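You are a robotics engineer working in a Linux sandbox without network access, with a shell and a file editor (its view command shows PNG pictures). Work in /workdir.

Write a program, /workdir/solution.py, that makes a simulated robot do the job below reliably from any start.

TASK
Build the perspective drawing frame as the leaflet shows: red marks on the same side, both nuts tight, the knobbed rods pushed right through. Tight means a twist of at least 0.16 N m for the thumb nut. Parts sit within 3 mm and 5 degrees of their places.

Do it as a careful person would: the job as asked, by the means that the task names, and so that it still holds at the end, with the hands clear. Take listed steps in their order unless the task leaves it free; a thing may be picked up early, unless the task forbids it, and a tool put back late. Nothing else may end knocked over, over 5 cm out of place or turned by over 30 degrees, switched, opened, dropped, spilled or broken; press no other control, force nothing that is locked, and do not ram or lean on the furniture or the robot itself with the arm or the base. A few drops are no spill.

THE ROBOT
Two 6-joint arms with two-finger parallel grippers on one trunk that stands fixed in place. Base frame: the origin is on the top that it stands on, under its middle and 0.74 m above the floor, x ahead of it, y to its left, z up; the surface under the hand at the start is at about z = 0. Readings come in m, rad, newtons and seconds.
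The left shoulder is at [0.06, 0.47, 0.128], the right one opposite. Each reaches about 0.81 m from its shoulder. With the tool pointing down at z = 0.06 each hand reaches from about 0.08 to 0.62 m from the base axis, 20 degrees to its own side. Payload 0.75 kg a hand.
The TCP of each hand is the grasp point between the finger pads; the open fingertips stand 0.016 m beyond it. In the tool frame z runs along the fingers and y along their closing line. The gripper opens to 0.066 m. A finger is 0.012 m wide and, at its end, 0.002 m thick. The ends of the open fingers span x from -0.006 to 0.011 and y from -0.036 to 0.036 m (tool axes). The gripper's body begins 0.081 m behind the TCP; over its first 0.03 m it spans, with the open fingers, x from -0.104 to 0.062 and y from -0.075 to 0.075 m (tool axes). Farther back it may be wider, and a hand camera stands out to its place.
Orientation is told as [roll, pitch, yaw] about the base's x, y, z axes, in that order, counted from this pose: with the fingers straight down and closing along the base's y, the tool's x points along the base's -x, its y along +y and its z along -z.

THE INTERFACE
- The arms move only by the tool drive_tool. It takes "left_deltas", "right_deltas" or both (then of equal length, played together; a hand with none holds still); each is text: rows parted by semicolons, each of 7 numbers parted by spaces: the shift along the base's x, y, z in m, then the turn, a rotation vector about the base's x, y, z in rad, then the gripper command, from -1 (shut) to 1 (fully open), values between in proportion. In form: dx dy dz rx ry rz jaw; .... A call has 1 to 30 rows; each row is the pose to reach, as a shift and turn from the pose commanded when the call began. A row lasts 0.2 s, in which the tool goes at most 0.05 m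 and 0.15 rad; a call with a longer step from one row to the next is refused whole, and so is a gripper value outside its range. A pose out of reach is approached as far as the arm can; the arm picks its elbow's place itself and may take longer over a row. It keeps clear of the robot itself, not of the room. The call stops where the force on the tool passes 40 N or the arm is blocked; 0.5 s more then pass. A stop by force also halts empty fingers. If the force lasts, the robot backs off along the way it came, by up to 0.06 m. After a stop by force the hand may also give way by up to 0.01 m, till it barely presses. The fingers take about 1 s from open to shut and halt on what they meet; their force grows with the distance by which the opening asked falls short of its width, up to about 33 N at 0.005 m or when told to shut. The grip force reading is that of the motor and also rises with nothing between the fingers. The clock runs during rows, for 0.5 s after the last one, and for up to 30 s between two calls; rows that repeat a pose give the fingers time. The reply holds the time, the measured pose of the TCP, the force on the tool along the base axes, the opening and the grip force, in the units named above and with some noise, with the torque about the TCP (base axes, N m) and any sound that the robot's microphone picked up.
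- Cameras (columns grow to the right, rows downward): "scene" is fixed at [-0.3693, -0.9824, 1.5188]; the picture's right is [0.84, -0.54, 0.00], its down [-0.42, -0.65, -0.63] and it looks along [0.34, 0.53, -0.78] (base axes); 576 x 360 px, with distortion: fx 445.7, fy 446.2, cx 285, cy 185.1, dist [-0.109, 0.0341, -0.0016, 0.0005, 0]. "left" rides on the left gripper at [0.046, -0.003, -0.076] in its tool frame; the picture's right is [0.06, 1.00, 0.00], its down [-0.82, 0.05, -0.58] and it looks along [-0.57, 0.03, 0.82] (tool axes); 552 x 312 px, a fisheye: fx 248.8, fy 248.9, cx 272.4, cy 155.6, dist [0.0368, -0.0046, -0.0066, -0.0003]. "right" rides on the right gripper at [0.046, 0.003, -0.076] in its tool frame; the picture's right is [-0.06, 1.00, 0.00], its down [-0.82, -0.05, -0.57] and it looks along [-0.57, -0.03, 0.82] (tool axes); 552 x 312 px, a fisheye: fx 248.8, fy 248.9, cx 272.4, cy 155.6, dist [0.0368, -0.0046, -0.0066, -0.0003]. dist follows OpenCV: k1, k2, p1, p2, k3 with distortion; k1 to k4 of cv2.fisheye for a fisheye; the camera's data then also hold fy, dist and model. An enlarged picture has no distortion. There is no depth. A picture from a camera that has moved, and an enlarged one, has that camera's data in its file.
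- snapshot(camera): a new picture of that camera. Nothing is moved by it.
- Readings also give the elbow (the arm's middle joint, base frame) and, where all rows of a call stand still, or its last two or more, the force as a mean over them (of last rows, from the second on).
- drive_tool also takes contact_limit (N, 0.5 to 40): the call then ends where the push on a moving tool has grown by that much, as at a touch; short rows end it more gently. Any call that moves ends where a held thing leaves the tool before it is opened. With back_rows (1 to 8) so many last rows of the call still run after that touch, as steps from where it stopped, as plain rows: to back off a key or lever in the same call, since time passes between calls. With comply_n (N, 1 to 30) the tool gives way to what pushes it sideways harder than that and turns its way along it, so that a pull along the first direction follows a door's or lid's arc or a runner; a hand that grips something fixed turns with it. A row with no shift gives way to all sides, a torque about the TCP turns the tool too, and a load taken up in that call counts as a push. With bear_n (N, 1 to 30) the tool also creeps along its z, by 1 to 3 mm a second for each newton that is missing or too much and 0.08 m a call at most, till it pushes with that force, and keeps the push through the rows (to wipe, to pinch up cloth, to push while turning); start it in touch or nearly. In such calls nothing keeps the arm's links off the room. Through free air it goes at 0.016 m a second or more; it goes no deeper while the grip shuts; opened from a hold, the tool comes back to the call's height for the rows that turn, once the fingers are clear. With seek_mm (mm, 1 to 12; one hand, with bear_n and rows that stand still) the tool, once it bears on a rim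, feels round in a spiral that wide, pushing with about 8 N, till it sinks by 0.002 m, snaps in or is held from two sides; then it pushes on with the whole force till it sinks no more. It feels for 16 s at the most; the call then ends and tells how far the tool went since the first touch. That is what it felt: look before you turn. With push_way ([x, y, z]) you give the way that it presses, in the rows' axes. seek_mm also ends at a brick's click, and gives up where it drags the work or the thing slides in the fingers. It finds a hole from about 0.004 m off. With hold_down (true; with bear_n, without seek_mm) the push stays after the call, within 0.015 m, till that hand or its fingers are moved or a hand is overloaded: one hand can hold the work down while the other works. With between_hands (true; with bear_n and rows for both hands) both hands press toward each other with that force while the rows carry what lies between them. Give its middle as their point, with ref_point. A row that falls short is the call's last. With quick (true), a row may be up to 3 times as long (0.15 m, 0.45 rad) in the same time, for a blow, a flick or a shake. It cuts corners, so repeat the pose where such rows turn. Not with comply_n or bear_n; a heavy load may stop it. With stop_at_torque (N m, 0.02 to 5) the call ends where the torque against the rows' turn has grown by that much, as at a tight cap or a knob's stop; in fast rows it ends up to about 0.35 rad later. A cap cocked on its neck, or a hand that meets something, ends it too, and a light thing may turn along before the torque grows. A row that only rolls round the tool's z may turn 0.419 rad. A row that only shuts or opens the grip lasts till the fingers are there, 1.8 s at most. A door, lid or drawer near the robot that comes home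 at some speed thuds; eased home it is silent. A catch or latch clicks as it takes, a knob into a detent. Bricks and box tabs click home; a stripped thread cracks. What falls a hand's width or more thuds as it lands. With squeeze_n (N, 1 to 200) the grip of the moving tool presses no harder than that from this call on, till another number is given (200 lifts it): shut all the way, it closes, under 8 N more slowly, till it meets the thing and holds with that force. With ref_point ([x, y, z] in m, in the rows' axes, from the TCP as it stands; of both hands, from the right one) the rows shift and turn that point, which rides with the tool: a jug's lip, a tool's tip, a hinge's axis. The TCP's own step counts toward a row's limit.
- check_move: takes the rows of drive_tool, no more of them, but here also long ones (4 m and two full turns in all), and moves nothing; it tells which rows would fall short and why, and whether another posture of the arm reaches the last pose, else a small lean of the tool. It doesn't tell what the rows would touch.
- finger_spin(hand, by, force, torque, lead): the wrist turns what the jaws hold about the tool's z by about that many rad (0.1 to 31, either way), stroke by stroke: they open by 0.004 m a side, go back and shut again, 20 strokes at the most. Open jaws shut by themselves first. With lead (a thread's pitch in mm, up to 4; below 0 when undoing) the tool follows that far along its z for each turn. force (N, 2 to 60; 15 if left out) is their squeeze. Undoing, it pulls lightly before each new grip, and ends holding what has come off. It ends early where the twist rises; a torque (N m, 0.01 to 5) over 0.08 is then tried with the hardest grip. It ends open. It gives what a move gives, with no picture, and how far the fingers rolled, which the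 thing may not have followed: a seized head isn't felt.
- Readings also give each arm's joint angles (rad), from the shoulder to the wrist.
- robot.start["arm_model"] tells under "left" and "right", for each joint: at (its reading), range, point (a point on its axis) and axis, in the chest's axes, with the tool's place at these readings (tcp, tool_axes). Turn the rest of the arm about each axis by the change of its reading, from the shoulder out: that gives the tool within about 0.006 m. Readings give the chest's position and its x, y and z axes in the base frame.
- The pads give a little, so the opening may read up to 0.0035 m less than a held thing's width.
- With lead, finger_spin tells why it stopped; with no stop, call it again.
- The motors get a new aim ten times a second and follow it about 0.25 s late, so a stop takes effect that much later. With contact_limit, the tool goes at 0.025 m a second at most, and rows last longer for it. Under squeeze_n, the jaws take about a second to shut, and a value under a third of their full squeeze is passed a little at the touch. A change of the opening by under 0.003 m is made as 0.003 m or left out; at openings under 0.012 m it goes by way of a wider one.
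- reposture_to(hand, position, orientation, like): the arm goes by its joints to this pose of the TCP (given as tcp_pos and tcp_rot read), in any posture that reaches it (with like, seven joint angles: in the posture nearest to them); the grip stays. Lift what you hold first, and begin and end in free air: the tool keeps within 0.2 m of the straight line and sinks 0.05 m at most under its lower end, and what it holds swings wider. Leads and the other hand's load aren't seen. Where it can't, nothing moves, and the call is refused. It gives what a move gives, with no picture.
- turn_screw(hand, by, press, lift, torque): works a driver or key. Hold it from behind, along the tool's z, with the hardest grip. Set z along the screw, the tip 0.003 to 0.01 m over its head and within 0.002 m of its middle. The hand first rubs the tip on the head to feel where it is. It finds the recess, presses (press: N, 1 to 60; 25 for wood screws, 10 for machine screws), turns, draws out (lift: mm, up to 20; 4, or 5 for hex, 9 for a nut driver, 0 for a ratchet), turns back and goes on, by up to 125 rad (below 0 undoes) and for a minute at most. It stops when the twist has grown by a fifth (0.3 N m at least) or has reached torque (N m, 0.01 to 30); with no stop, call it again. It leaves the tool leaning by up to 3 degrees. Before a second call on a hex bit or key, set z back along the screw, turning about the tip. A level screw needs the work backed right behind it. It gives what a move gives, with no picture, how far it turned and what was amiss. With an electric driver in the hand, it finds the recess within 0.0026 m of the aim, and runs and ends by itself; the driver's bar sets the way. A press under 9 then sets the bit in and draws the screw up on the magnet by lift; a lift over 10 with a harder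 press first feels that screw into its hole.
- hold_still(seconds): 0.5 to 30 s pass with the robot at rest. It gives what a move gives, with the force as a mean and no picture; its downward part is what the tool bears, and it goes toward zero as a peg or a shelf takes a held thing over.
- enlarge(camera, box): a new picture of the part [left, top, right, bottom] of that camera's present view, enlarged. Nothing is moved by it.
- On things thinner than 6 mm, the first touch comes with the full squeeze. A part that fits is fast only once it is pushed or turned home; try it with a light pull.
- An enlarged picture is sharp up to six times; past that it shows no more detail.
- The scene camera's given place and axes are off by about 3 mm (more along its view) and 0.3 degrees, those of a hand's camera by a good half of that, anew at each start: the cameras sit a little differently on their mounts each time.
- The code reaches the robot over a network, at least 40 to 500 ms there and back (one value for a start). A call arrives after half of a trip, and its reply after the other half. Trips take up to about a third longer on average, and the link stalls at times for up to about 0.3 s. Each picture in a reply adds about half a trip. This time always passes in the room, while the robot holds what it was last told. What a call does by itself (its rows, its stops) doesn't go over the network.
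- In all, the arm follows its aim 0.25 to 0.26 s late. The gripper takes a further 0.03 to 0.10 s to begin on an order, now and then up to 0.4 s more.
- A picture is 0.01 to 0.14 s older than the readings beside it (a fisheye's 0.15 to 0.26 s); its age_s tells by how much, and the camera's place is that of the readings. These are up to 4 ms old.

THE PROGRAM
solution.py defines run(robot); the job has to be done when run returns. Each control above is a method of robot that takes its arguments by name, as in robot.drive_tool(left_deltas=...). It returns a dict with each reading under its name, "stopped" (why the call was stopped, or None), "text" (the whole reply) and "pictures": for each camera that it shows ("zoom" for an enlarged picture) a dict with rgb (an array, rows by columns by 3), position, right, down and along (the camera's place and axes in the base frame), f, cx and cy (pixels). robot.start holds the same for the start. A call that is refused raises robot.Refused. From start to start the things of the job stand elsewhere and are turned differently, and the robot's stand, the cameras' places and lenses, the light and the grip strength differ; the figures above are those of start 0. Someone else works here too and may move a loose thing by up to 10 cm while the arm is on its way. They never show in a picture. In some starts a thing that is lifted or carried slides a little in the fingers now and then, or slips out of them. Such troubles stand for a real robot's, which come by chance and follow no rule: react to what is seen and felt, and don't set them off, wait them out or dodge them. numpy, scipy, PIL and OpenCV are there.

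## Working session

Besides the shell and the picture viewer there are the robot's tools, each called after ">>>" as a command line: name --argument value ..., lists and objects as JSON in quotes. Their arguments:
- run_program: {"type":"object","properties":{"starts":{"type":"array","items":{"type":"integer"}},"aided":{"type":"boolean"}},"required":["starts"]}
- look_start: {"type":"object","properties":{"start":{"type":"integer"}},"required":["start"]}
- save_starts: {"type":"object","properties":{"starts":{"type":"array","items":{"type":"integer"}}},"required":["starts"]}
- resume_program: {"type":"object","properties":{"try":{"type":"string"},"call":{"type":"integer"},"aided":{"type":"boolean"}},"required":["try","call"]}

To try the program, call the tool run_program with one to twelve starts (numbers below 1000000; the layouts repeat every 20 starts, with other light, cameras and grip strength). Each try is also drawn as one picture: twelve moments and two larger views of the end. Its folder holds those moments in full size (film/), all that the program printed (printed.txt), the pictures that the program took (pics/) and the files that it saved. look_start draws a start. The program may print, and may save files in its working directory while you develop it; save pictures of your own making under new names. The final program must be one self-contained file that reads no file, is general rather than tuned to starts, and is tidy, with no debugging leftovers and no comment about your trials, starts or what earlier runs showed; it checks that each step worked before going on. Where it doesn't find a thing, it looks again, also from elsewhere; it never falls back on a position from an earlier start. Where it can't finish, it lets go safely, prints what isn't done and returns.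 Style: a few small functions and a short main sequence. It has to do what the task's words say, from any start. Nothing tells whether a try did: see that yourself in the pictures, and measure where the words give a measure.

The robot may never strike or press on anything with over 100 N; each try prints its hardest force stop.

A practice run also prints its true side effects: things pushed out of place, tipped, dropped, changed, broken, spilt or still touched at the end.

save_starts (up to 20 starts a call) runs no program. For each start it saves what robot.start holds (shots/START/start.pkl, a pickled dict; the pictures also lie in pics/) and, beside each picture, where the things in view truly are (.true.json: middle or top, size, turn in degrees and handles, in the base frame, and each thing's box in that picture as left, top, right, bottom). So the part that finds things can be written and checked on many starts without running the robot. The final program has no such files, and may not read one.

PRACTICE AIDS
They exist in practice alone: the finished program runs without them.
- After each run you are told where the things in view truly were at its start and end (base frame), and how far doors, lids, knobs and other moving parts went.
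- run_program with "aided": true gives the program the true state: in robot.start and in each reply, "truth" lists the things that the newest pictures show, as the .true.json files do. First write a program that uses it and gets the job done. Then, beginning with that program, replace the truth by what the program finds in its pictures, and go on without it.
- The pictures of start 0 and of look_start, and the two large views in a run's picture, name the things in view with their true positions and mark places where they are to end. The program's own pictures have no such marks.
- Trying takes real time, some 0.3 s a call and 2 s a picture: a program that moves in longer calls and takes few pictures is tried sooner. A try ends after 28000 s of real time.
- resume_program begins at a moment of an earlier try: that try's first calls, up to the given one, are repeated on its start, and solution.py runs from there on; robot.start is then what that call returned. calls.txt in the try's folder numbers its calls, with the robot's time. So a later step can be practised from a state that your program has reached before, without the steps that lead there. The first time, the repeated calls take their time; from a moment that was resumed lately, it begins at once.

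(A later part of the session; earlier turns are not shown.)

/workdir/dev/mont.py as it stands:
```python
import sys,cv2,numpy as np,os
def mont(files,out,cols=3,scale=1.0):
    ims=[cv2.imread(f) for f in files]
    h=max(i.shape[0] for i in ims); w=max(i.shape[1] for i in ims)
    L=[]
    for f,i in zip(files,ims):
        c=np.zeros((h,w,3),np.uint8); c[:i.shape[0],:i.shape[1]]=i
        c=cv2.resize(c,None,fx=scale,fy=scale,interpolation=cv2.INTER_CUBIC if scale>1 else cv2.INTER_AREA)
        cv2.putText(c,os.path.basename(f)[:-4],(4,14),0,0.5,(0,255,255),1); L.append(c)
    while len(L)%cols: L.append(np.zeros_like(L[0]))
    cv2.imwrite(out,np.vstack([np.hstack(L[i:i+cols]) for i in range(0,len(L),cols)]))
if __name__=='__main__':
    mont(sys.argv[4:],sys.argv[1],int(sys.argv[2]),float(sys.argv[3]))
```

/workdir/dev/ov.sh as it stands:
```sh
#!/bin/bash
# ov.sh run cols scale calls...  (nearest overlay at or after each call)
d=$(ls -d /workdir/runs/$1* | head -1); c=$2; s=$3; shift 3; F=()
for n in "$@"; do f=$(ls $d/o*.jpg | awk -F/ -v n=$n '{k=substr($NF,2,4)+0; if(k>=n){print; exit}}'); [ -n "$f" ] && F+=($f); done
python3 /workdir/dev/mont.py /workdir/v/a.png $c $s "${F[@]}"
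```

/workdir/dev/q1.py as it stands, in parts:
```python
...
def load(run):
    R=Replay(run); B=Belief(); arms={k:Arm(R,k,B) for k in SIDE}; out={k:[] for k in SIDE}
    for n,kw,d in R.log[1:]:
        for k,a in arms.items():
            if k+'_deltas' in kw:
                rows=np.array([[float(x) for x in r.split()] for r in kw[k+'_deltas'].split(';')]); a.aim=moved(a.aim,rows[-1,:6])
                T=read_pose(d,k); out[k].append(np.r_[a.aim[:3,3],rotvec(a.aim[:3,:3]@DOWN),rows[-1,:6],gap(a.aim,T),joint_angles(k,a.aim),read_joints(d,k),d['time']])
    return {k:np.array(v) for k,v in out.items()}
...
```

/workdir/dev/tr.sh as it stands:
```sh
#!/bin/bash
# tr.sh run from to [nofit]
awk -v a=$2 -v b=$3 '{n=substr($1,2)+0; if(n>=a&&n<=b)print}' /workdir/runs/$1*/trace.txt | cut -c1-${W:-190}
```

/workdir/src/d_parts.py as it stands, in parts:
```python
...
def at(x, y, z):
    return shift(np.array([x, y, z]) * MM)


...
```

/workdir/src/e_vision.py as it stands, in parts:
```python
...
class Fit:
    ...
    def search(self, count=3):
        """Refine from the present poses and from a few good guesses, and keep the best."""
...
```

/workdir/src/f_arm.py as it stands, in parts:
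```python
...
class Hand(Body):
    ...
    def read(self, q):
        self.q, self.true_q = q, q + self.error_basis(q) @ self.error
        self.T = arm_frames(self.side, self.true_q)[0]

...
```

```bash
cd /workdir; for d in runs/028*; do echo "== $d"; grep " pull \|TROUBLE in pull\|put_down\|===== upright\|stopped in" $d/trace.txt | awk '/===== upright/{exit}{print}' | sed 's/(left hand).*limit at//; s/(right hand).*limit at//; s/ (the readings.*//; s/ cpu.*//' | cut -d' ' -f1,3- | awk '/pull ->/{printf " => %s %s %s\n",$4,$5,$6;next}/ pull [lr]/{printf "%s",$0;next}{print " !" substr($0,1,100)}' | cut -c1-150; done
```

```text
== runs/028_start240
[39 pull right (272.2 -31.4) 1 to (210.3 -46.3) -19 at (0.0 -90.1 35.5) heading 202 => (219.7 -51.4) -21
[51 pull right (219.7 -51.4) -21 to (261.9 -135.5) -61 at (91.0 87.0 47.5) heading 337 => (246.8 -123.0) -61
[62 pull left (246.8 -123.0) -61 to (291.4 -105.6) -77 at (-91.0 87.0 47.5) heading 90 => (246.9 -122.7) -61
[72 pull left (246.9 -122.7) -61 to (291.5 -105.4) -77 at (-91.0 87.0 47.5) heading 90 ![80    l n6 to (355.6 3.1 48.1) miss (-57.1 -8.8 -0.5)(0.6 1.8
 => (253.9 -122.7) -66
[84 pull right (253.9 -122.7) -66 to (240.5 -28.9) -98 at (0.0 -90.1 35.5) heading 180 ![92    r n12 to (151.7 -16.8 36.0) miss (19.2 -138.6 -0.3)(-1.
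 => (253.7 -120.7) -67
[96 pull right (253.7 -120.7) -67 to (241.8 -26.7) -99 at (0.0 -90.1 35.5) heading 180 ![103    r n12 to (153.4 -13.4 35.7) miss (16.9 -138.2 -0.0)(-1
 => (253.4 -117.8) -68
[107 pull left (253.4 -117.8) -68 to (241.3 -39.4) -94 at (-0.0 -90.1 35.5) heading 180 ![117    l n10 to (152.0 -34.0 35.8) miss (4.8 -4.4 8.5)(-0.1 
 ![121 TROUBLE in pull the board is not where it was
[148 pull right (241.5 -70.4) -87 to (209.1 -35.1) -98 at (0.0 -90.1 35.5) heading 225 ![155    r n6 to (120.0 -23.3 35.2) miss (27.3 -37.4 -0.6)(-2.4
 => (237.4 -62.0) -91
[159 pull right (237.4 -62.0) -91 to (216.5 -37.7) -98 at (0.0 -90.1 35.5) heading 225 ![168    r n4 to (127.9 -26.3 35.7) miss (16.3 -21.5 -0.6)(-2.2
 => (233.9 -54.5) -94
[172 pull right (233.9 -54.5) -94 to (223.7 -42.2) -98 at (0.0 -90.1 35.5) heading 225 => (230.2 -48.4) -97
== runs/028_start241
 ![73 put_down (70.0 -150.0 0.0)
[80 pull left (303.4 24.2) -92 to (223.4 27.3) -92 at (-0.0 -90.1 35.5) heading 270 ![88    l n10 to (132.8 30.7 35.3) miss (53.9 3.2 1.5)(-0.5 -1.9 1
 => (277.6 30.3) -92
[92 pull left (277.6 30.3) -92 to (213.7 32.8) -92 at (-0.0 -90.1 35.5) heading 270 ![100    l n8 to (123.5 36.4 35.7) miss (38.0 4.1 1.6)(-0.4 -1.7 1
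 => (252.5 37.3) -92
[104 pull right (252.5 37.3) -92 to (222.9 25.1) -88 at (0.0 -90.1 35.5) heading 292 => (236.8 26.7) -88
== runs/028_start242
== runs/028_start243
[69 pull left (385.7 44.1) 178 to (279.9 13.7) 215 at (0.0 -90.1 35.5) heading 0 ![78    l n14 to (229.3 89.4 35.3) miss (32.4 15.1 7.2)(-1.2 0.2 -11.
 ![82 TROUBLE in pull the board is not where it was
[109 pull left (349.0 47.0) -167 to (304.3 29.8) -151 at (0.0 -90.1 35.5) heading 0 => (319.2 38.2) -154
[121 pull right (319.2 38.2) -154 to (295.6 16.7) -167 at (-91.0 87.0 47.5) heading 22 => (304.7 14.0) -168
[134 pull left (304.7 14.0) -168 to (246.2 -11.0) -146 at (0.0 -90.1 35.5) heading 0 ![143    l n8 to (196.3 64.9 36.5) miss (49.4 25.5 1.4)(1.0 -1.1 
 => (282.4 9.1) -157
[147 pull left (282.4 9.1) -157 to (234.9 2.9) -143 at (-0.0 -90.1 35.5) heading 337 ![157    l n6 to (180.5 74.7 36.3) miss (24.9 10.6 0.5)(-0.1 -1.6
 => (255.3 10.7) -147
[161 pull left (255.3 10.7) -147 to (224.5 2.1) -137 at (-0.0 -90.1 35.5) heading 337 => (228.8 8.0) -136
[172 pull left (228.8 8.0) -136 to (217.8 -3.5) -131 at (-0.0 -90.1 35.5) heading 0 => (223.5 -1.2) -132
[183 pull left (223.5 -1.2) -132 to (209.4 -8.7) -127 at (-0.0 -90.1 35.5) heading 337 => (217.9 -6.0) -129
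[195 pull left (217.9 -6.0) -129 to (209.4 7.5) -122 at (-91.0 87.0 47.5) heading 247 => (210.0 5.3) -121
[207 pull left (210.0 5.3) -121 to (194.1 7.3) -118 at (-91.0 87.0 47.5) heading 292 => (200.7 9.9) -117
[218 pull left (200.7 9.9) -117 to (186.2 16.6) -112 at (-91.0 87.0 47.5) heading 270 => (190.4 18.2) -111
[229 pull right (190.4 18.2) -111 to (217.6 34.9) -96 at (91.0 87.0 47.5) heading 135 ![237    r n4 to (294.7 -65.0 48.1) miss (-49.9 -28.7 -0.7)(-1.7
 => (192.3 19.4) -109
[241 pull right (192.3 19.4) -109 to (219.1 36.9) -94 at (91.0 87.0 47.5) heading 135 ![248    r n4 to (298.4 -60.1 48.1) miss (-47.1 -29.1 -1.1)(-1.5
 => (194.4 22.0) -107
[252 pull right (194.4 22.0) -107 to (225.6 28.8) -93 at (91.0 87.0 47.5) heading 112 ![259    r n4 to (306.9 -67.0 47.9) miss (-49.7 -19.1 -0.7)(-1.0
 => (196.7 23.1) -105
[263 pull right (196.7 23.1) -105 to (227.7 31.0) -91 at (91.0 87.0 47.5) heading 112 ![270    r n4 to (312.1 -61.8 48.1) miss (-49.4 -20.7 -0.6)(-1.2
 => (198.6 24.7) -103
[274 pull left (198.6 24.7) -103 to (229.4 33.5) -90 at (91.0 87.0 47.5) heading 112 => (198.5 25.8) -104
[284 pull left (198.5 25.8) -104 to (229.2 34.5) -90 at (91.0 87.0 47.5) heading 112 ![291    l n4 to (316.7 -56.6 47.8) miss (-27.4 -15.6 0.3)(-0.3 -
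 => (212.0 27.4) -96
== runs/028_start244
[34 pull left (227.8 78.0) -28 to (256.1 116.5) -44 at (-91.0 87.0 47.5) heading 90 => (248.8 110.4) -45
[46 pull left (248.8 110.4) -45 to (223.5 35.9) -82 at (91.0 87.0 47.5) heading 315 ![53    l n10 to (321.6 -42.9 48.1) miss (54.1 143.3 -0.4)(1.0 0.6
 => (249.2 107.5) -47
[57 pull left (249.2 107.5) -47 to (222.1 33.6) -84 at (91.0 87.0 47.5) heading 315 ![65    l n10 to (318.6 -47.0 48.1) miss (58.1 140.3 -0.4)(1.4 0.6
 => (250.2 104.8) -49
[69 pull left (250.2 104.8) -49 to (220.6 31.9) -86 at (91.0 87.0 47.5) heading 315 ![77    l n10 to (314.6 -52.4 48.1) miss (63.1 136.9 -0.5)(1.7 0.5
 => (251.7 101.4) -51
[81 pull left (251.7 101.4) -51 to (219.5 29.6) -88 at (91.0 87.0 47.5) heading 315 ![89    l n10 to (310.2 -57.9 48.2) miss (68.3 133.4 -0.7)(2.0 0.2
 => (253.5 97.0) -53
[93 pull left (253.5 97.0) -53 to (218.5 26.5) -90 at (91.0 87.0 47.5) heading 315 ![101    l n10 to (305.5 -63.8 47.9) miss (73.1 129.1 -0.4)(1.3 0.4
 => (254.8 93.0) -56
[105 pull left (254.8 93.0) -56 to (227.4 35.9) -85 at (91.0 87.0 47.5) heading 315 ![112    l n8 to (321.4 -47.2 47.8) miss (56.8 102.0 -0.3)(1.7 0.3
 => (256.0 88.1) -59
[116 pull left (256.0 88.1) -59 to (225.9 32.4) -88 at (91.0 87.0 47.5) heading 315 ![125    l n8 to (315.6 -55.2 48.5) miss (61.6 99.6 -0.8)(1.9 0.4 
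 => (256.8 83.7) -61
[129 pull left (256.8 83.7) -61 to (224.1 29.4) -91 at (91.0 87.0 47.5) heading 315 ![136    l n8 to (309.7 -62.6 48.3) miss (65.2 87.2 -0.7)(2.1 -0.2
 => (258.0 75.2) -66
[140 pull right (258.0 75.2) -66 to (232.5 34.9) -88 at (91.0 87.0 47.5) heading 315 => (236.8 38.6) -89
== runs/028_start245
[36 pull right (342.7 6.5) -90 to (214.7 7.4) -90 at (0.0 -90.1 35.5) heading 270 ![44    r n16 to (124.6 8.3 35.7) miss (108.7 -5.1 1.6)(0.2 -1.1 -1.
 => (323.6 4.1) -90
[48 pull right (323.6 4.1) -90 to (227.6 4.6) -90 at (0.0 -90.1 35.5) heading 270 ![56    r n12 to (137.3 4.0 36.1) miss (77.9 -5.1 1.1)(0.6 -0.8 -1.9
 => (305.4 -1.0) -90
[60 pull right (305.4 -1.0) -90 to (282.9 21.8) -90 at (91.0 87.0 47.5) heading 225 => (305.6 -1.4) -90
[68 pull right (305.6 -1.4) -90 to (283.1 21.3) -90 at (91.0 87.0 47.5) heading 225 => (305.7 -1.4) -90
[76 pull right (305.7 -1.4) -90 to (283.1 21.3) -90 at (91.0 87.0 47.5) heading 225 => (305.7 -1.3) -90
[83 pull right (305.7 -1.3) -90 to (283.2 21.4) -90 at (91.0 87.0 47.5) heading 225 => (305.7 -1.1) -90
[90 pull right (305.7 -1.1) -90 to (283.1 21.7) -90 at (91.0 87.0 47.5) heading 225 => (305.6 -1.3) -90
[97 pull right (305.6 -1.3) -90 to (283.0 21.4) -90 at (91.0 87.0 47.5) heading 225 => (305.7 -1.2) -90
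[104 pull right (305.7 -1.2) -90 to (283.1 21.6) -90 at (91.0 87.0 47.5) heading 225 => (305.7 -1.1) -90
[111 pull right (305.7 -1.1) -90 to (283.1 21.6) -90 at (91.0 87.0 47.5) heading 225 => (305.5 -1.2) -90
[118 pull right (305.5 -1.2) -90 to (283.0 21.5) -90 at (91.0 87.0 47.5) heading 225 => (305.6 -1.1) -90
[125 pull right (305.6 -1.1) -90 to (283.0 21.7) -90 at (91.0 87.0 47.5) heading 225 => (305.4 -1.0) -90
[132 pull right (305.4 -1.0) -90 to (282.9 21.7) -90 at (91.0 87.0 47.5) heading 225 => (305.5 -1.1) -90
[139 pull right (305.5 -1.1) -90 to (282.9 21.7) -90 at (91.0 87.0 47.5) heading 225 => (305.4 -1.3) -90
[146 pull right (305.4 -1.3) -90 to (282.9 21.5) -90 at (91.0 87.0 47.5) heading 225 ![154    r n4 to (369.4 -69.1 49.4) miss (21.2 -20.4 0.2)(-1.1 0.
 => (304.2 1.2) -90
[158 pull right (304.2 1.2) -90 to (224.2 1.6) -90 at (0.0 -90.1 35.5) heading 270 ![166    r n10 to (133.9 2.1 36.5) miss (62.9 -5.2 1.2)(0.4 -0.6 -1
 => (287.1 -2.4) -90
[170 pull left (287.1 -2.4) -90 to (255.3 -5.3) -79 at (-91.0 87.0 47.5) heading 270 => (263.6 -1.0) -78
[183 pull left (263.6 -1.0) -78 to (226.3 29.1) -90 at (-0.0 -90.1 35.5) heading 225 ![191    l n6 to (136.5 27.3 36.2) miss (-26.1 10.4 -12.1)(3.5 1.
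 ![195 TROUBLE in pull the board is not where it was
[226 pull right (250.0 11.1) -85 to (220.0 22.1) -91 at (91.0 87.0 47.5) heading 247 => (250.0 11.4) -85
[238 pull left (250.0 11.4) -85 to (220.0 22.4) -91 at (91.0 87.0 47.5) heading 247 ![248    l n4 to (306.8 -70.4 48.3) miss (-46.0 -10.8 4.8)(0.6 2.1
 ![252 TROUBLE in pull the board is not where it was
== runs/028_start246
[40 pull left (361.9 -22.2) -89 to (299.1 -13.6) -62 at (-91.0 87.0 47.5) heading 247 => (311.4 -10.4) -60
[51 pull left (311.4 -10.4) -60 to (289.0 49.0) -33 at (91.0 87.0 47.5) heading 158 ![58    l n8 to (412.7 71.8 48.2) miss (-0.7 14.5 -6.3)(2.5 2.0 0.
 ![62 TROUBLE in pull the board is not where it was
[89 pull left (298.3 29.5) -41 to (251.7 93.7) -67 at (-0.0 -90.1 35.5) heading 180 ![97    l n10 to (169.0 58.2 35.6) miss (-0.2 -5.7 7.8)(-0.0 0.1 1
 => (269.3 68.6) -59
[101 pull right (269.3 68.6) -59 to (255.6 60.3) -59 at (0.0 -90.1 35.5) heading 270 => (262.8 59.5) -58
[113 pull left (262.8 59.5) -58 to (232.1 50.6) -44 at (-91.0 87.0 47.5) heading 247 => (239.7 52.3) -44
[125 pull left (239.7 52.3) -44 to (271.7 52.7) -44 at (91.0 87.0 47.5) heading 45 => (253.3 48.4) -46
[136 pull right (253.3 48.4) -46 to (255.9 80.3) -53 at (-0.0 -90.1 35.5) heading 135 ![145    r n4 to (184.0 26.7 36.1) miss (4.2 -32.8 0.6)(-1.9 -0.
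 => (254.7 54.1) -47
[149 pull right (254.7 54.1) -47 to (244.1 100.8) -62 at (0.0 -90.1 35.5) heading 158 ![156    r n6 to (164.1 58.8 35.8) miss (22.0 -57.4 0.4)(-1.2 -0
 => (254.8 59.4) -49
[160 pull right (254.8 59.4) -49 to (245.6 106.4) -64 at (0.0 -90.1 35.5) heading 158 ![167    r n6 to (164.5 67.1 36.0) miss (19.9 -58.9 0.2)(-1.2 -0
 => (254.7 64.4) -51
[171 pull right (254.7 64.4) -51 to (229.9 105.4) -67 at (0.0 -90.1 35.5) heading 180 ![178    r n6 to (147.0 69.8 36.1) miss (34.4 -54.0 -0.0)(-1.4 -
 => (253.6 69.5) -53
[182 pull right (253.6 69.5) -53 to (248.2 101.0) -63 at (0.0 -90.1 35.5) heading 158 ![190    r n4 to (168.1 60.0 36.4) miss (11.9 -35.5 -0.3)(-1.4 -
 => (254.3 75.4) -55
[194 pull left (254.3 75.4) -55 to (232.5 118.0) -71 at (-0.0 -90.1 35.5) heading 180 => (236.0 111.3) -72
[207 pull left (236.0 111.3) -72 to (206.7 73.6) -94 at (91.0 87.0 47.5) heading 315 ![215    l n6 to (288.3 -22.4 47.5) miss (52.3 51.3 -0.9)(2.3 0.0
 => (235.7 101.4) -78
[219 pull left (235.7 101.4) -78 to (215.1 77.0) -92 at (91.0 87.0 47.5) heading 315 ![226    l n4 to (298.5 -17.5 48.2) miss (36.1 34.4 -0.5)(1.6 0.6
 => (234.8 95.4) -82
[230 pull right (234.8 95.4) -82 to (207.9 78.0) -78 at (0.0 -90.1 35.5) heading 292 => (221.1 82.7) -77
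[245 pull left (221.1 82.7) -77 to (217.4 67.1) -84 at (91.0 87.0 47.5) heading 337 ![253    l n2 to (313.6 -15.0 48.6) miss (11.1 16.9 -0.7)(1.4 0.3 
 => (222.4 76.9) -79
[257 pull left (222.4 76.9) -79 to (212.6 64.3) -87 at (91.0 87.0 47.5) heading 315 => (217.2 67.4) -85
[269 pull left (217.2 67.4) -85 to (202.6 61.0) -92 at (91.0 87.0 47.5) heading 292 ![278    l n2 to (286.0 -33.2 48.2) miss (17.9 10.8 -0.1)(0.2 0.1 
 => (213.3 65.6) -88
== runs/028_start247
[38 pull left (245.5 71.3) -13 to (173.3 174.0) -52 at (-0.0 -90.1 35.5) heading 158 ![46    l n16 to (102.4 117.8 35.7) miss (37.5 -61.5 7.8)(-0.4 -0
 => (214.5 108.4) -30
[50 pull left (214.5 108.4) -30 to (185.3 165.1) -50 at (-0.0 -90.1 35.5) heading 158 ![57    l n8 to (116.4 107.1 36.0) miss (-0.0 -2.1 7.8)(-0.7 -0.
 => (195.9 146.5) -47
[61 pull left (195.9 146.5) -47 to (240.7 62.8) -77 at (-91.0 87.0 47.5) heading 0 ![68    l n12 to (305.7 171.3 48.0) miss (-107.8 102.0 -0.3)(0.5 0.
 => (196.6 147.6) -46
[72 pull left (196.6 147.6) -46 to (241.6 64.0) -77 at (-91.0 87.0 47.5) heading 0 ![79    l n12 to (305.6 172.2 48.0) miss (-108.1 100.7 0.0)(0.5 0.5
 => (196.2 147.7) -46
[83 pull left (196.2 147.7) -46 to (241.3 64.2) -77 at (91.0 87.0 47.5) heading 0 ![91    l n12 to (346.6 -5.4 48.3) miss (-21.7 141.1 -0.6)(1.6 0.5 2
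 => (198.6 145.6) -48
[95 pull left (198.6 145.6) -48 to (241.9 61.2) -78 at (-91.0 87.0 47.5) heading 0 ![103    l n12 to (308.2 168.5 47.7) miss (-106.9 102.7 0.2)(0.7 0.
 => (198.2 146.1) -47
[107 pull left (198.2 146.1) -47 to (242.1 62.0) -78 at (-91.0 87.0 47.5) heading 0 ![115    l n12 to (307.8 169.0 47.8) miss (-107.2 102.5 0.1)(0.6 0
 => (197.7 146.3) -47
[119 pull left (197.7 146.3) -47 to (241.7 62.2) -78 at (91.0 87.0 47.5) heading 0 ![127    l n12 to (346.2 -8.7 47.9) miss (-19.9 141.9 -0.3)(1.4 0.7
 => (200.3 143.8) -48
[131 pull left (200.3 143.8) -48 to (203.9 65.0) -82 at (91.0 87.0 47.5) heading 337 ![138    l n10 to (302.4 -12.8 48.0) miss (25.3 139.7 -0.4)(2.1 0
 => (201.9 141.4) -50
[142 pull left (201.9 141.4) -50 to (244.2 39.6) -85 at (-91.0 87.0 47.5) heading 0 ![151    l n14 to (323.5 137.2 47.9) miss (-113.4 129.8 -0.1)(0.8 
 => (201.6 142.0) -50
[155 pull left (201.6 142.0) -50 to (233.5 86.9) -70 at (-91.0 87.0 47.5) heading 0 ![162    l n8 to (284.9 202.0 47.9) miss (-74.9 65.6 0.1)(0.3 0.1 
 => (201.3 142.5) -50
[166 pull left (201.3 142.5) -50 to (233.4 87.5) -70 at (-91.0 87.0 47.5) heading 0 ![173    l n8 to (284.1 202.3 48.2) miss (-75.0 65.3 -0.1)(0.6 0.9
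 => (201.1 142.6) -50
[177 pull left (201.1 142.6) -50 to (233.3 87.6) -70 at (-91.0 87.0 47.5) heading 0 ![184    l n8 to (284.1 202.6 47.6) miss (-75.2 65.5 0.2)(0.6 0.2 
 => (200.5 143.0) -49
[188 pull left (200.5 143.0) -49 to (232.8 88.1) -70 at (-91.0 87.0 47.5) heading 0 ![195    l n8 to (283.3 203.7 47.9) miss (-75.6 64.9 0.0)(0.5 0.5 
 => (200.5 143.1) -49
[199 pull left (200.5 143.1) -49 to (243.5 41.6) -85 at (-91.0 87.0 47.5) heading 0 ![207    l n14 to (322.1 140.0 47.8) miss (-114.9 128.5 0.2)(0.9 0
 => (200.1 143.5) -49
[211 pull left (200.1 143.5) -49 to (243.5 42.2) -85 at (-91.0 87.0 47.5) heading 0 ![218    l n14 to (321.6 140.4 47.7) miss (-115.0 128.9 0.2)(0.0 0
 => (199.3 144.1) -49
[222 pull left (199.3 144.1) -49 to (240.8 58.7) -79 at (91.0 87.0 47.5) heading 0 => (199.9 143.6) -49
[231 pull left (199.9 143.6) -49 to (243.5 42.3) -85 at (-91.0 87.0 47.5) heading 0 ![240    l n14 to (321.0 141.8 48.1) miss (-115.3 127.5 -0.3)(1.0 
 => (199.4 143.8) -49
[244 pull left (199.4 143.8) -49 to (243.3 42.7) -84 at (-91.0 87.0 47.5) heading 0 ![252    l n14 to (320.7 141.9 47.9) miss (-115.6 127.6 -0.1)(0.4 
 => (199.3 144.3) -48
[256 pull left (199.3 144.3) -48 to (241.4 59.2) -79 at (91.0 87.0 47.5) heading 0 => (199.4 144.0) -49
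[265 pull left (199.4 144.0) -49 to (243.4 43.0) -84 at (-91.0 87.0 47.5) heading 0 ![274    l n14 to (320.6 142.5 48.4) miss (-116.1 127.0 -0.8)(0.3 
 => (199.2 144.2) -48
[278 pull left (199.2 144.2) -48 to (243.7 43.4) -84 at (-91.0 87.0 47.5) heading 0 ![287    l n14 to (320.0 142.9 48.1) miss (-116.3 126.9 -0.2)(0.2 
 => (198.5 144.6) -48
[291 pull left (198.5 144.6) -48 to (240.9 59.7) -79 at (91.0 87.0 47.5) heading 0 => (199.0 144.4) -48
[300 pull left (199.0 144.4) -48 to (241.2 59.4) -79 at (91.0 87.0 47.5) heading 0 ![308    l n12 to (344.1 -12.8 48.2) miss (-18.0 143.9 -0.7)(1.1 1.
 => (200.3 143.7) -49
== runs/028_start248
[35 pull right (373.0 -46.3) 11 to (304.7 -112.9) -12 at (0.0 -90.1 35.5) heading 225 => (372.6 -46.3) 11
[44 pull right (372.6 -46.3) 11 to (304.3 -113.0) -12 at (0.0 -90.1 35.5) heading 225 => (311.4 -114.7) -14
[55 pull right (311.4 -114.7) -14 to (321.6 -102.3) -21 at (-91.0 87.0 47.5) heading 68 => (312.6 -113.6) -14
[63 pull right (312.6 -113.6) -14 to (252.9 -39.8) -43 at (-0.0 -90.1 35.5) heading 158 ![70    r n12 to (190.6 -106.0 36.1) miss (74.1 -78.7 1.1)(-2.
 => (299.7 -102.1) -21
[74 pull right (299.7 -102.1) -21 to (315.7 -102.2) -24 at (91.0 87.0 47.5) heading 22 => (305.5 -97.7) -21
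[85 pull right (305.5 -97.7) -21 to (221.1 -27.0) -58 at (0.0 -90.1 35.5) heading 180 => (305.0 -98.3) -22
[92 pull right (305.0 -98.3) -22 to (229.7 -40.7) -53 at (-0.0 -90.1 35.5) heading 180 ![100    r n12 to (157.4 -94.6 35.8) miss (73.3 -65.1 1.9)(-1.7
 => (281.9 -85.7) -33
[104 pull right (281.9 -85.7) -33 to (227.3 -28.2) -60 at (-0.0 -90.1 35.5) heading 180 ![113    r n10 to (149.5 -73.3 36.1) miss (60.5 -64.5 0.5)(-2.
 => (270.9 -72.0) -41
[117 pull right (270.9 -72.0) -41 to (224.1 -7.9) -67 at (0.0 -90.1 35.5) heading 180 ![125    r n10 to (141.1 -42.4 36.2) miss (54.4 -78.3 -0.4)(-0.9
 => (262.3 -60.7) -47
[129 pull right (262.3 -60.7) -47 to (228.0 -7.1) -68 at (-0.0 -90.1 35.5) heading 180 => (262.3 -60.8) -47
[137 pull left (262.3 -60.8) -47 to (291.9 -48.6) -43 at (-0.0 -90.1 35.5) heading 68 ![146    l n4 to (229.8 -115.6 36.5) miss (-33.8 -8.1 -0.1)(0.3 
 => (261.4 -61.6) -47
[150 pull right (261.4 -61.6) -47 to (226.8 -8.1) -68 at (0.0 -90.1 35.5) heading 180 ![159    r n8 to (143.3 -42.0 36.0) miss (45.2 -67.4 0.1)(-1.3 -
 => (258.3 -53.1) -50
[163 pull left (258.3 -53.1) -50 to (232.9 -12.5) -66 at (-0.0 -90.1 35.5) heading 180 ![174    l n6 to (150.5 -50.1 35.9) miss (1.0 2.4 8.5)(-0.2 0.2
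 => (239.6 -20.9) -65
[178 pull right (239.6 -20.9) -65 to (175.8 -17.5) -77 at (91.0 87.0 47.5) heading 247 => (197.1 -28.2) -79
== runs/028_start249
[38 pull left (314.2 18.3) -98 to (219.2 32.1) -98 at (-0.0 -90.1 35.5) heading 270 ![45    l n12 to (130.5 45.8 36.6) miss (68.6 -2.6 2.6)(-0.6 -1.4 
 => (287.7 28.9) -99
[49 pull right (287.7 28.9) -99 to (226.8 9.3) -91 at (0.0 -90.1 35.5) heading 292 ![58    r n8 to (137.0 10.2 35.9) miss (-40.5 -2.0 -1.1)(-1.5 1.3 4
 ![62 TROUBLE in pull the board is not where it was
[90 pull left (265.5 14.1) -93 to (217.5 16.2) -93 at (-0.0 -90.1 35.5) heading 270 ![99    l n6 to (127.8 20.7 36.3) miss (31.6 1.2 -0.3)(-0.4 -1.1 1
 => (249.0 19.2) -93
[103 pull left (249.0 19.2) -93 to (217.1 20.7) -93 at (-0.0 -90.1 35.5) heading 270 => (226.2 22.8) -92
```

```bash
cd /workdir; grep -h "push stopped" runs/028*/trace.txt | sed 's/ to (.*) miss / /; s/stopped in row/row/; s/(left hand)//; s/(right hand)//; s/the force on the tool passed its limit/FORCE/; s/(the readings.*//; s/; the commanded.*//' | awk '{ $2=""; print }' | cut -c1-150 | awk 'NR%3==0' | head -40
```

```text
[103  r n12 (16.9 -138.2 -0.0)(-1.5 -0.3 29.5) F(0.4 4.0 -3.9) op 19.8 push row 3 : FORCE at 49 N
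[168  r n4 (16.3 -21.5 -0.6)(-2.2 -0.5 1.3) F(0.3 3.2 2.4) op 20.1 push row 5 : FORCE at 41 N
[78  l n14 (32.4 15.1 7.2)(-1.2 0.2 -11.7) F(-0.1 1.0 -0.3) op 0.0 push row 11 : the held thing left the tool
[237  r n4 (-49.9 -28.7 -0.7)(-1.7 1.3 -9.8) F(2.9 3.3 -0.4) op 26.3 push row 3 : FORCE at 44 N
[270  r n4 (-49.4 -20.7 -0.6)(-1.2 1.6 -8.4) F(2.5 2.0 2.7) op 26.3 push row 3 : FORCE at 44 N
[65  l n10 (58.1 140.3 -0.4)(1.4 0.6 33.2) F(2.7 -5.2 2.0) op 25.9 push row 3 : FORCE at 41 N
[101  l n10 (73.1 129.1 -0.4)(1.3 0.4 32.7) F(3.2 -6.5 2.0) op 25.7 push row 4 : FORCE at 40 N
[136  l n8 (65.2 87.2 -0.7)(2.1 -0.2 21.1) F(3.7 -3.4 4.7) op 26.4 push row 5 : FORCE at 42 N
[154  r n4 (21.2 -20.4 0.2)(-1.1 0.2 -0.8) F(4.2 7.3 3.7) op 25.5 push row 6 : the arm was blocked
[248  l n4 (-46.0 -10.8 4.8)(0.6 2.1 -4.4) F(0.8 -0.9 0.9) op 0.0 push row 6 : the held thing left the tool
[145  r n4 (4.2 -32.8 0.6)(-1.9 -0.1 4.8) F(1.5 10.4 2.4) op 19.5 push row 3 : FORCE at 40 N
[178  r n6 (34.4 -54.0 -0.0)(-1.4 -0.3 11.6) F(2.5 5.9 2.9) op 19.8 push row 4 : FORCE at 40 N
[226  l n4 (36.1 34.4 -0.5)(1.6 0.6 6.6) F(1.7 -3.4 -0.1) op 26.4 push row 6 : the arm was blocked
[46  l n16 (37.5 -61.5 7.8)(-0.4 -0.3 15.4) F(-0.5 0.4 0.6) op 0.0 push row 11 : the held thing left the tool
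[79  l n12 (-108.1 100.7 0.0)(0.5 0.5 29.1) F(1.5 -1.3 1.1) op 25.8 push row 3 : FORCE at 47 N
[115  l n12 (-107.2 102.5 0.1)(0.6 0.6 29.5) F(2.0 -1.3 1.1) op 25.7 push row 3 : FORCE at 45 N
[151  l n14 (-113.4 129.8 -0.1)(0.8 0.3 34.1) F(-0.1 2.2 5.5) op 25.9 push row 3 : FORCE at 62 N
[184  l n8 (-75.2 65.5 0.2)(0.6 0.2 19.7) F(-0.2 1.8 5.6) op 25.6 push row 2 : FORCE at 55 N
[218  l n14 (-115.0 128.9 0.2)(0.0 0.3 35.0) F(-0.4 0.7 4.4) op 25.6 push row 2 : FORCE at 46 N
[274  l n14 (-116.1 127.0 -0.8)(0.3 0.5 34.5) F(-0.1 -0.5 3.4) op 25.7 push row 3 : FORCE at 48 N
[70  r n12 (74.1 -78.7 1.1)(-2.0 -0.8 14.1) F(-0.9 3.3 3.0) op 21.7 push row 8 : the arm was blocked
[125  r n10 (54.4 -78.3 -0.4)(-0.9 -1.1 15.0) F(0.2 3.7 -2.4) op 20.8 push row 7 : FORCE at 40 N
[174  l n6 (1.0 2.4 8.5)(-0.2 0.2 0.2) F(1.0 -3.4 0.2) op 0.0 push row 8 : the held thing left the tool
[99  l n6 (31.6 1.2 -0.3)(-0.4 -1.1 1.5) F(-1.0 -0.3 4.2) op 19.8 push row 8 : the arm was blocked
```

```bash
cd /workdir; W=200 dev/tr.sh 028_start247 61 72 | grep -v "x0 moved"; W=200 dev/tr.sh 028_start245 60 68 | grep -v "x0 moved"; sed -n '/^68\b/,/^69\b/p' runs/028_start247/calls.txt | cut -c1-900 | head; dev/ov.sh 028_start247 3 0.55 63 65 72 85 87 94
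```

```text
[61 197s]    fit@61 board 0.86x407 moved (9.8 -16.9 -0.0)(0.1 -0.1 2.9) 
[61 197s] pull -> (195.9 146.5) -47
[61 197s] pull left (195.9 146.5) -47 to (240.7 62.8) -77 at (-91.0 87.0 47.5) heading 0 cpu 82
[62 203s]    l n15 to (184.7 284.8 99.8) miss (1.9 -0.6 1.0)(0.4 -0.1 -0.1) F(0.5 -3.3 1.6) op 33.0  
[63 203s]    fit@63 board 1.00x367 moved (1.2 1.0 -0.1)(0.0 0.0 0.0) 
[64 206s]    l n9 to (189.8 281.2 80.8) miss (1.4 0.5 0.7)(-0.1 -0.4 0.2) F(0.9 -0.9 1.3) op 33.0  
[65 206s]    fit@65 board 0.99x372 moved (-0.1 -0.4 0.4)(-0.1 -0.0 -0.2) 
[66 211s]    l n15 to (197.4 273.2 47.5) miss (-0.4 -0.4 0.6)(-0.2 -0.2 -0.1) F(-0.6 0.9 4.6) op 32.9  
[68 214s]    l n12 to (305.7 171.3 48.0) miss (-107.8 102.0 -0.3)(0.5 0.5 29.7) F(1.1 -1.1 1.2) op 25.7 push stopped in row 3 (left hand): the force on the tool passed its limit at 46 N (the readings 
[69 215s]    l n1 to (197.8 273.3 47.7) miss (-0.1 -0.1 0.0)(-0.1 -0.1 0.4) F(-1.4 1.4 5.3) op 25.6 push 
[71 219s]    l n8 to (188.3 287.2 100.2) miss (-1.5 1.3 -0.8)(0.2 -0.3 -0.2) F(1.1 -0.1 -3.7) op 32.6  
[72 219s]    fit@72 board 0.95x351 moved (1.3 0.8 -0.5)(0.1 -0.1 0.9) 
[72 219s] pull -> (196.6 147.6) -46
[72 219s] pull left (196.6 147.6) -46 to (241.6 64.0) -77 at (-91.0 87.0 47.5) heading 0 cpu 83
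[60 173s]    fit@60 board 0.90x289 moved (-0.5 4.5 -0.5)(-0.0 -0.0 1.9) 
[60 173s] pull -> (305.4 -1.0) -90
[60 173s] pull right (305.4 -1.0) -90 to (282.9 21.8) -90 at (91.0 87.0 47.5) heading 225 cpu 75
[61 180s]    r n27 to (392.2 -75.2 99.8) miss (2.3 1.4 0.1)(1.4 -0.9 -0.6) F(-6.7 -8.6 -0.6) op 32.9  
[62 180s]    fit@62 board 1.00x203 moved (-0.2 0.2 0.8)(0.1 0.1 0.1) 
[63 183s]    r n9 to (392.2 -81.3 80.8) miss (1.5 2.0 -1.5)(0.6 -0.3 0.4) F(3.6 4.3 0.0) op 32.9  
[64 186s]    r n9 to (392.2 -81.3 80.8) miss (1.0 0.6 0.7)(0.2 -0.3 0.2) F(6.1 8.5 0.8) op 32.9  
[65 186s]    fit@65 board 0.99x210 moved (0.1 -0.2 -0.2)(-0.0 0.0 0.0) 
[66 190s]    r n14 to (392.3 -92.4 47.5) miss (-0.0 3.3 8.2)(0.6 -0.3 0.2) F(3.7 7.1 4.7) op 32.9  
[67 192s]    r n8 to (392.0 -72.6 108.2) miss (0.9 -3.5 -7.3)(-0.5 0.3 -0.1) F(-6.3 -8.8 -1.7) op 32.9  
[68 192s]    fit@68 board 0.97x294 moved (-0.1 -0.3 0.3)(0.0 0.1 0.2) 
[68 192s] pull -> (305.6 -1.4) -90
[68 192s] pull right (305.6 -1.4) -90 to (283.1 21.3) -90 at (91.0 87.0 47.5) heading 225 cpu 76
68 213.5 s drive_tool
69 214.7 s drive_tool
```

View /workdir/v/a.png

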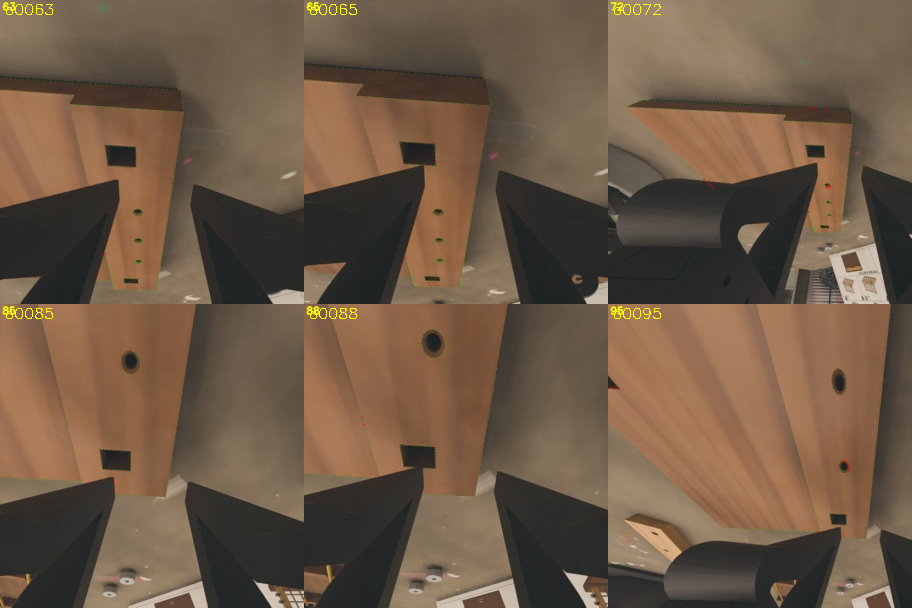

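```bash
cd /workdir; cat > dev/pl.py <<'EOF'
import re,glob,sys,math
for d in sorted(glob.glob(f'/workdir/runs/{sys.argv[1]}*')):
    L=open(d+'/trace.txt').read().split('\n'); out=[]
    for i,l in enumerate(L):
        m=re.search(r'pull (left|right) \((\S+) (\S+)\) (\S+) to \((\S+) (\S+)\) (\S+) at \((\S+) .*heading (\d+)',l)
        if not m: continue
        j=next((k for k in range(i+1,len(L)) if ' push' in L[k] or ' pull ' in L[k]),None)
        if j is None or ' pull ' in L[j]: out.append('  miss'); continue
        p=re.search(r'n(\d+) to \((\S+) (\S+) \S+\) miss \((\S+) (\S+) (\S+)\)\((\S+) (\S+) (\S+)\) F\((\S+) (\S+) (\S+)\) op (\S+) push ?(.*)',L[j])
        st=p[14]; 
        if st and len(sys.argv)<3: continue
        st=re.sub(r'stopped in row (\d+).*?: (the force on the tool passed its limit at (\d+)|the arm was (blocked)|the held thing (left)).*',r'r\1 \3\4\5',st)
        out.append(f"  {L[j].split()[0]} {m[1][0]} grip {float(m[8]):.0f} h{m[9]} n{p[1]} at({p[2]},{p[3]}) miss {math.hypot(float(p[4]),float(p[5])):.0f} z{p[6]} yaw {p[9]} |F| {math.hypot(float(p[10]),float(p[11])):.0f} Fz {p[12]} op {p[13]} {st}")
    print(d[-3:]); print('\n'.join(o for o in out if o!='  miss' or len(sys.argv)>2))
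EOF
python3 dev/pl.py 028; python3 - <<'EOF'
import pickle,glob
for d in sorted(glob.glob('/workdir/runs/028*')):
    L=pickle.load(open(d+'/log.pkl','rb'))
    g=[max(r.get('left_grasp_force',0),0) for n,k,r in L]; h=[r.get('right_grasp_force',0) for n,k,r in L]
    print(d[-3:],max(g),max(h))
EOF
```

```text
240
  [47 r grip 0 h202 n8 at(180.0,-132.0) miss 11 z-0.2 yaw -1.3 |F| 17 Fz 0.1 op 19.5 
  [58 r grip 91 h337 n12 at(382.8,-172.5) miss 18 z5.5 yaw 0.6 |F| 18 Fz 2.6 op 25.7 
  [180 r grip 0 h225 n2 at(135.1,-31.1) miss 9 z-1.8 yaw -0.1 |F| 22 Fz 8.0 op 19.8 
241
  [112 r grip 0 h292 n4 at(133.2,22.0) miss 14 z3.5 yaw -0.7 |F| 22 Fz -0.3 op 19.4 
242

243
  [117 l grip 0 h0 n6 at(260.7,108.6) miss 22 z3.1 yaw 1.8 |F| 22 Fz 9.9 op 20.7 
  [130 r grip -91 h22 n4 at(403.9,-48.4) miss 7 z3.6 yaw -0.7 |F| 21 Fz 0.6 op 25.5 
  [168 l grip -0 h337 n4 at(163.6,67.9) miss 9 z-0.9 yaw 0.3 |F| 13 Fz -6.8 op 19.6 
  [179 l grip -0 h0 n2 at(149.5,54.8) miss 11 z-0.0 yaw 0.5 |F| 21 Fz 8.0 op 20.0 
  [191 l grip -0 h337 n2 at(137.5,45.5) miss 12 z-0.1 yaw 1.0 |F| 18 Fz 7.0 op 20.0 
  [203 l grip -91 h247 n2 at(331.5,37.2) miss 1 z1.2 yaw 0.5 |F| 22 Fz 1.7 op 25.5 
  [214 l grip -91 h292 n2 at(314.1,45.6) miss 8 z-0.1 yaw 1.0 |F| 21 Fz -0.5 op 25.5 
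  [225 l grip -91 h270 n2 at(301.2,68.6) miss 5 z0.6 yaw 0.8 |F| 19 Fz 0.0 op 25.5 
244
  [42 l grip -91 h90 n6 at(252.2,243.3) miss 10 z1.1 yaw -1.3 |F| 19 Fz 4.8 op 25.7 
  [149 r grip 91 h315 n6 at(322.2,-53.4) miss 4 z3.5 yaw -0.3 |F| 21 Fz 4.0 op 25.4 
245
  [179 l grip -91 h270 n4 at(324.8,98.8) miss 9 z-0.0 yaw 0.8 |F| 17 Fz 1.1 op 25.5 
246
  [47 l grip -91 h247 n8 at(332.6,108.0) miss 11 z3.2 yaw 1.2 |F| 18 Fz 2.3 op 25.4 
  [109 r grip 0 h270 n2 at(178.8,11.2) miss 7 z0.7 yaw -0.2 |F| 22 Fz -0.1 op 19.5 
  [121 l grip -91 h247 n4 at(231.3,175.8) miss 6 z0.3 yaw 0.7 |F| 16 Fz 6.4 op 25.7 
  [132 l grip 91 h45 n4 at(397.9,51.7) miss 20 z-0.6 yaw -1.9 |F| 31 Fz 13.6 op 25.4 
  [203 l grip -0 h180 n6 at(147.0,88.9) miss 5 z4.9 yaw -0.2 |F| 21 Fz 4.0 op 19.5 
  [241 r grip 0 h292 n4 at(119.2,58.7) miss 14 z3.2 yaw -0.6 |F| 22 Fz 1.4 op 19.5 
  [265 l grip 91 h315 n2 at(304.4,-21.6) miss 17 z-0.5 yaw 2.0 |F| 21 Fz 8.9 op 25.7 
247

248
  [51 r grip 0 h225 n12 at(286.3,-201.4) miss 5 z0.5 yaw -1.4 |F| 21 Fz 0.7 op 19.5 
  [81 r grip 91 h22 n2 at(435.7,-56.6) miss 15 z-0.4 yaw 1.5 |F| 27 Fz 5.4 op 25.7 
  [188 r grip 91 h247 n8 at(283.0,-84.3) miss 24 z-0.4 yaw -2.2 |F| 21 Fz -0.6 op 25.6 
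249
  [112 l grip -0 h270 n4 at(127.7,24.0) miss 16 z-0.7 yaw 1.1 |F| 18 Fz 0.5 op 19.8 
240 33.7 33.9
241 33.9 34.0
242 0.3 0.2
243 33.6 34.0
244 29.6 29.5
245 20.6 20.5
246 33.8 33.4
247 23.5 17.9
248 30.8 30.5
249 22.8 22.1
```

```bash
cd /workdir; for d in runs/025_start20{0,1,3,4,7,8} ; do echo "== $d"; awk '/===== upright/{exit}{print}' $d/trace.txt | grep " pull \| push" | grep -v " n1 " | sed 's/(left hand).*limit at//; s/(right hand).*limit at//; s/ (the readings.*//; s/ cpu.*//; s/ to (.*) miss/ miss/; s/; the comm.*//' | cut -d' ' -f3- | cut -c1-130 | head -12; done; ls -la dev/*.py | awk '{printf "%s ",$9}'; git log 2>/dev/null | head
```

```text
== runs/025_start200
pull left (271.9 -31.3) 1 to (237.3 -64.5) -3 tilt 0
   l n13 miss (0.6 -1.1 0.0)(0.0 -0.0 -0.1) F(1.1 -0.4 2.1) op 66.0 push 
   l n8 miss (19.4 12.3 -1.9)(0.5 -0.3 1.3) F(5.3 -10.9 2.3) op 59.9 push stopped in row 10 (left hand): the arm was blocked
pull -> board (261.3 -25.0 22.2) yaw -2.2 z (-0.0 0.0 1.0)
pull left (260.2 -53.7) -2 to (270.1 -7.0) -22 tilt 30
   l n13 miss (0.5 -0.8 1.1)(0.1 0.1 -0.2) F(0.7 0.3 3.0) op 65.9 push 
   l n8 miss (1.8 -0.7 0.7)(0.4 -1.0 -0.3) F(-5.0 -14.3 -0.1) op 59.9 push 
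pull -> board (281.1 19.1 22.2) yaw -21.7 z (-0.0 0.0 1.0)
pull left (270.4 -7.6) -22 to (237.0 -21.0) -25 tilt 0
   l n13 miss (0.2 -0.8 0.6)(-0.3 -0.0 0.1) F(1.3 -1.3 1.9) op 66.0 push 
   l n6 miss (8.8 7.3 1.2)(0.2 0.0 1.1) F(13.2 7.6 -1.1) op 59.9 push 
pull -> board (249.1 5.0 22.2) yaw -24.5 z (-0.0 -0.0 1.0)
== runs/025_start201
== runs/025_start203
== runs/025_start204
== runs/025_start207
== runs/025_start208
pull left (373.4 -47.1) 11 to (349.8 -42.6) 13 tilt 30
   l n13 miss (-0.1 -1.1 1.3)(0.2 -0.3 -0.1) F(1.2 0.5 3.5) op 65.9 push 
   l n4 miss (-42.9 -8.4 -0.8)(-0.2 1.4 -3.6) F(0.4 -0.4 0.8) op 0.0 push stopped in row 5 (left hand): the held thing left the to
TROUBLE in pull the board is not where it was
pull left (371.5 -44.6) 11 to (352.0 -30.6) 8 tilt 30
   l n13 miss (-1.2 -1.1 1.3)(-0.2 -0.1 -0.1) F(-0.3 -0.8 4.8) op 65.7 push 
   l n4 miss (-24.5 0.1 -2.3)(0.9 1.1 -1.5) F(-0.2 -0.3 0.5) op 0.0 push stopped in row 5 (left hand): the held thing left the too
TROUBLE in pull the board is not where it was
pull right (363.8 -37.9) 7 to (360.0 -85.5) 29 tilt 0
   r n13 miss (-0.6 1.3 0.7)(0.0 0.2 -0.1) F(0.4 1.8 2.3) op 65.9 push 
   r n8 miss (-4.8 -5.8 -2.2)(-1.7 0.5 0.3) F(-1.2 14.9 -0.4) op 60.3 push 
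pull -> board (352.8 -58.3 22.2) yaw 29.5 z (0.0 0.0 1.0)
dev/b1.py dev/b2.py dev/base.py dev/cover.py dev/d1.py dev/draw.py dev/e.py dev/explore.py dev/fr.py dev/fr2.py dev/fr3.py dev/fr4.py dev/j1.py dev/k1.py dev/k2.py dev/k3.py dev/lay.py dev/lib0.py dev/log.py dev/m1.py dev/m2.py dev/m3.py dev/m4.py dev/mock.py dev/mont.py dev/n1.py dev/p1.py dev/pl.py dev/q1.py dev/q2.py dev/q3.py dev/rec.py dev/rs.py dev/s1.py dev/sb.py dev/sb2.py dev/sb3.py dev/sheet.py dev/sv.py dev/t1.py dev/trace.py dev/tru.py dev/tru2.py dev/tw.py dev/util.py dev/v1.py dev/v2.py dev/views.py dev/x1.py dev/x2.py dev/x3.py dev/x4.py dev/x5.py dev/x6.py dev/x7.py 
```

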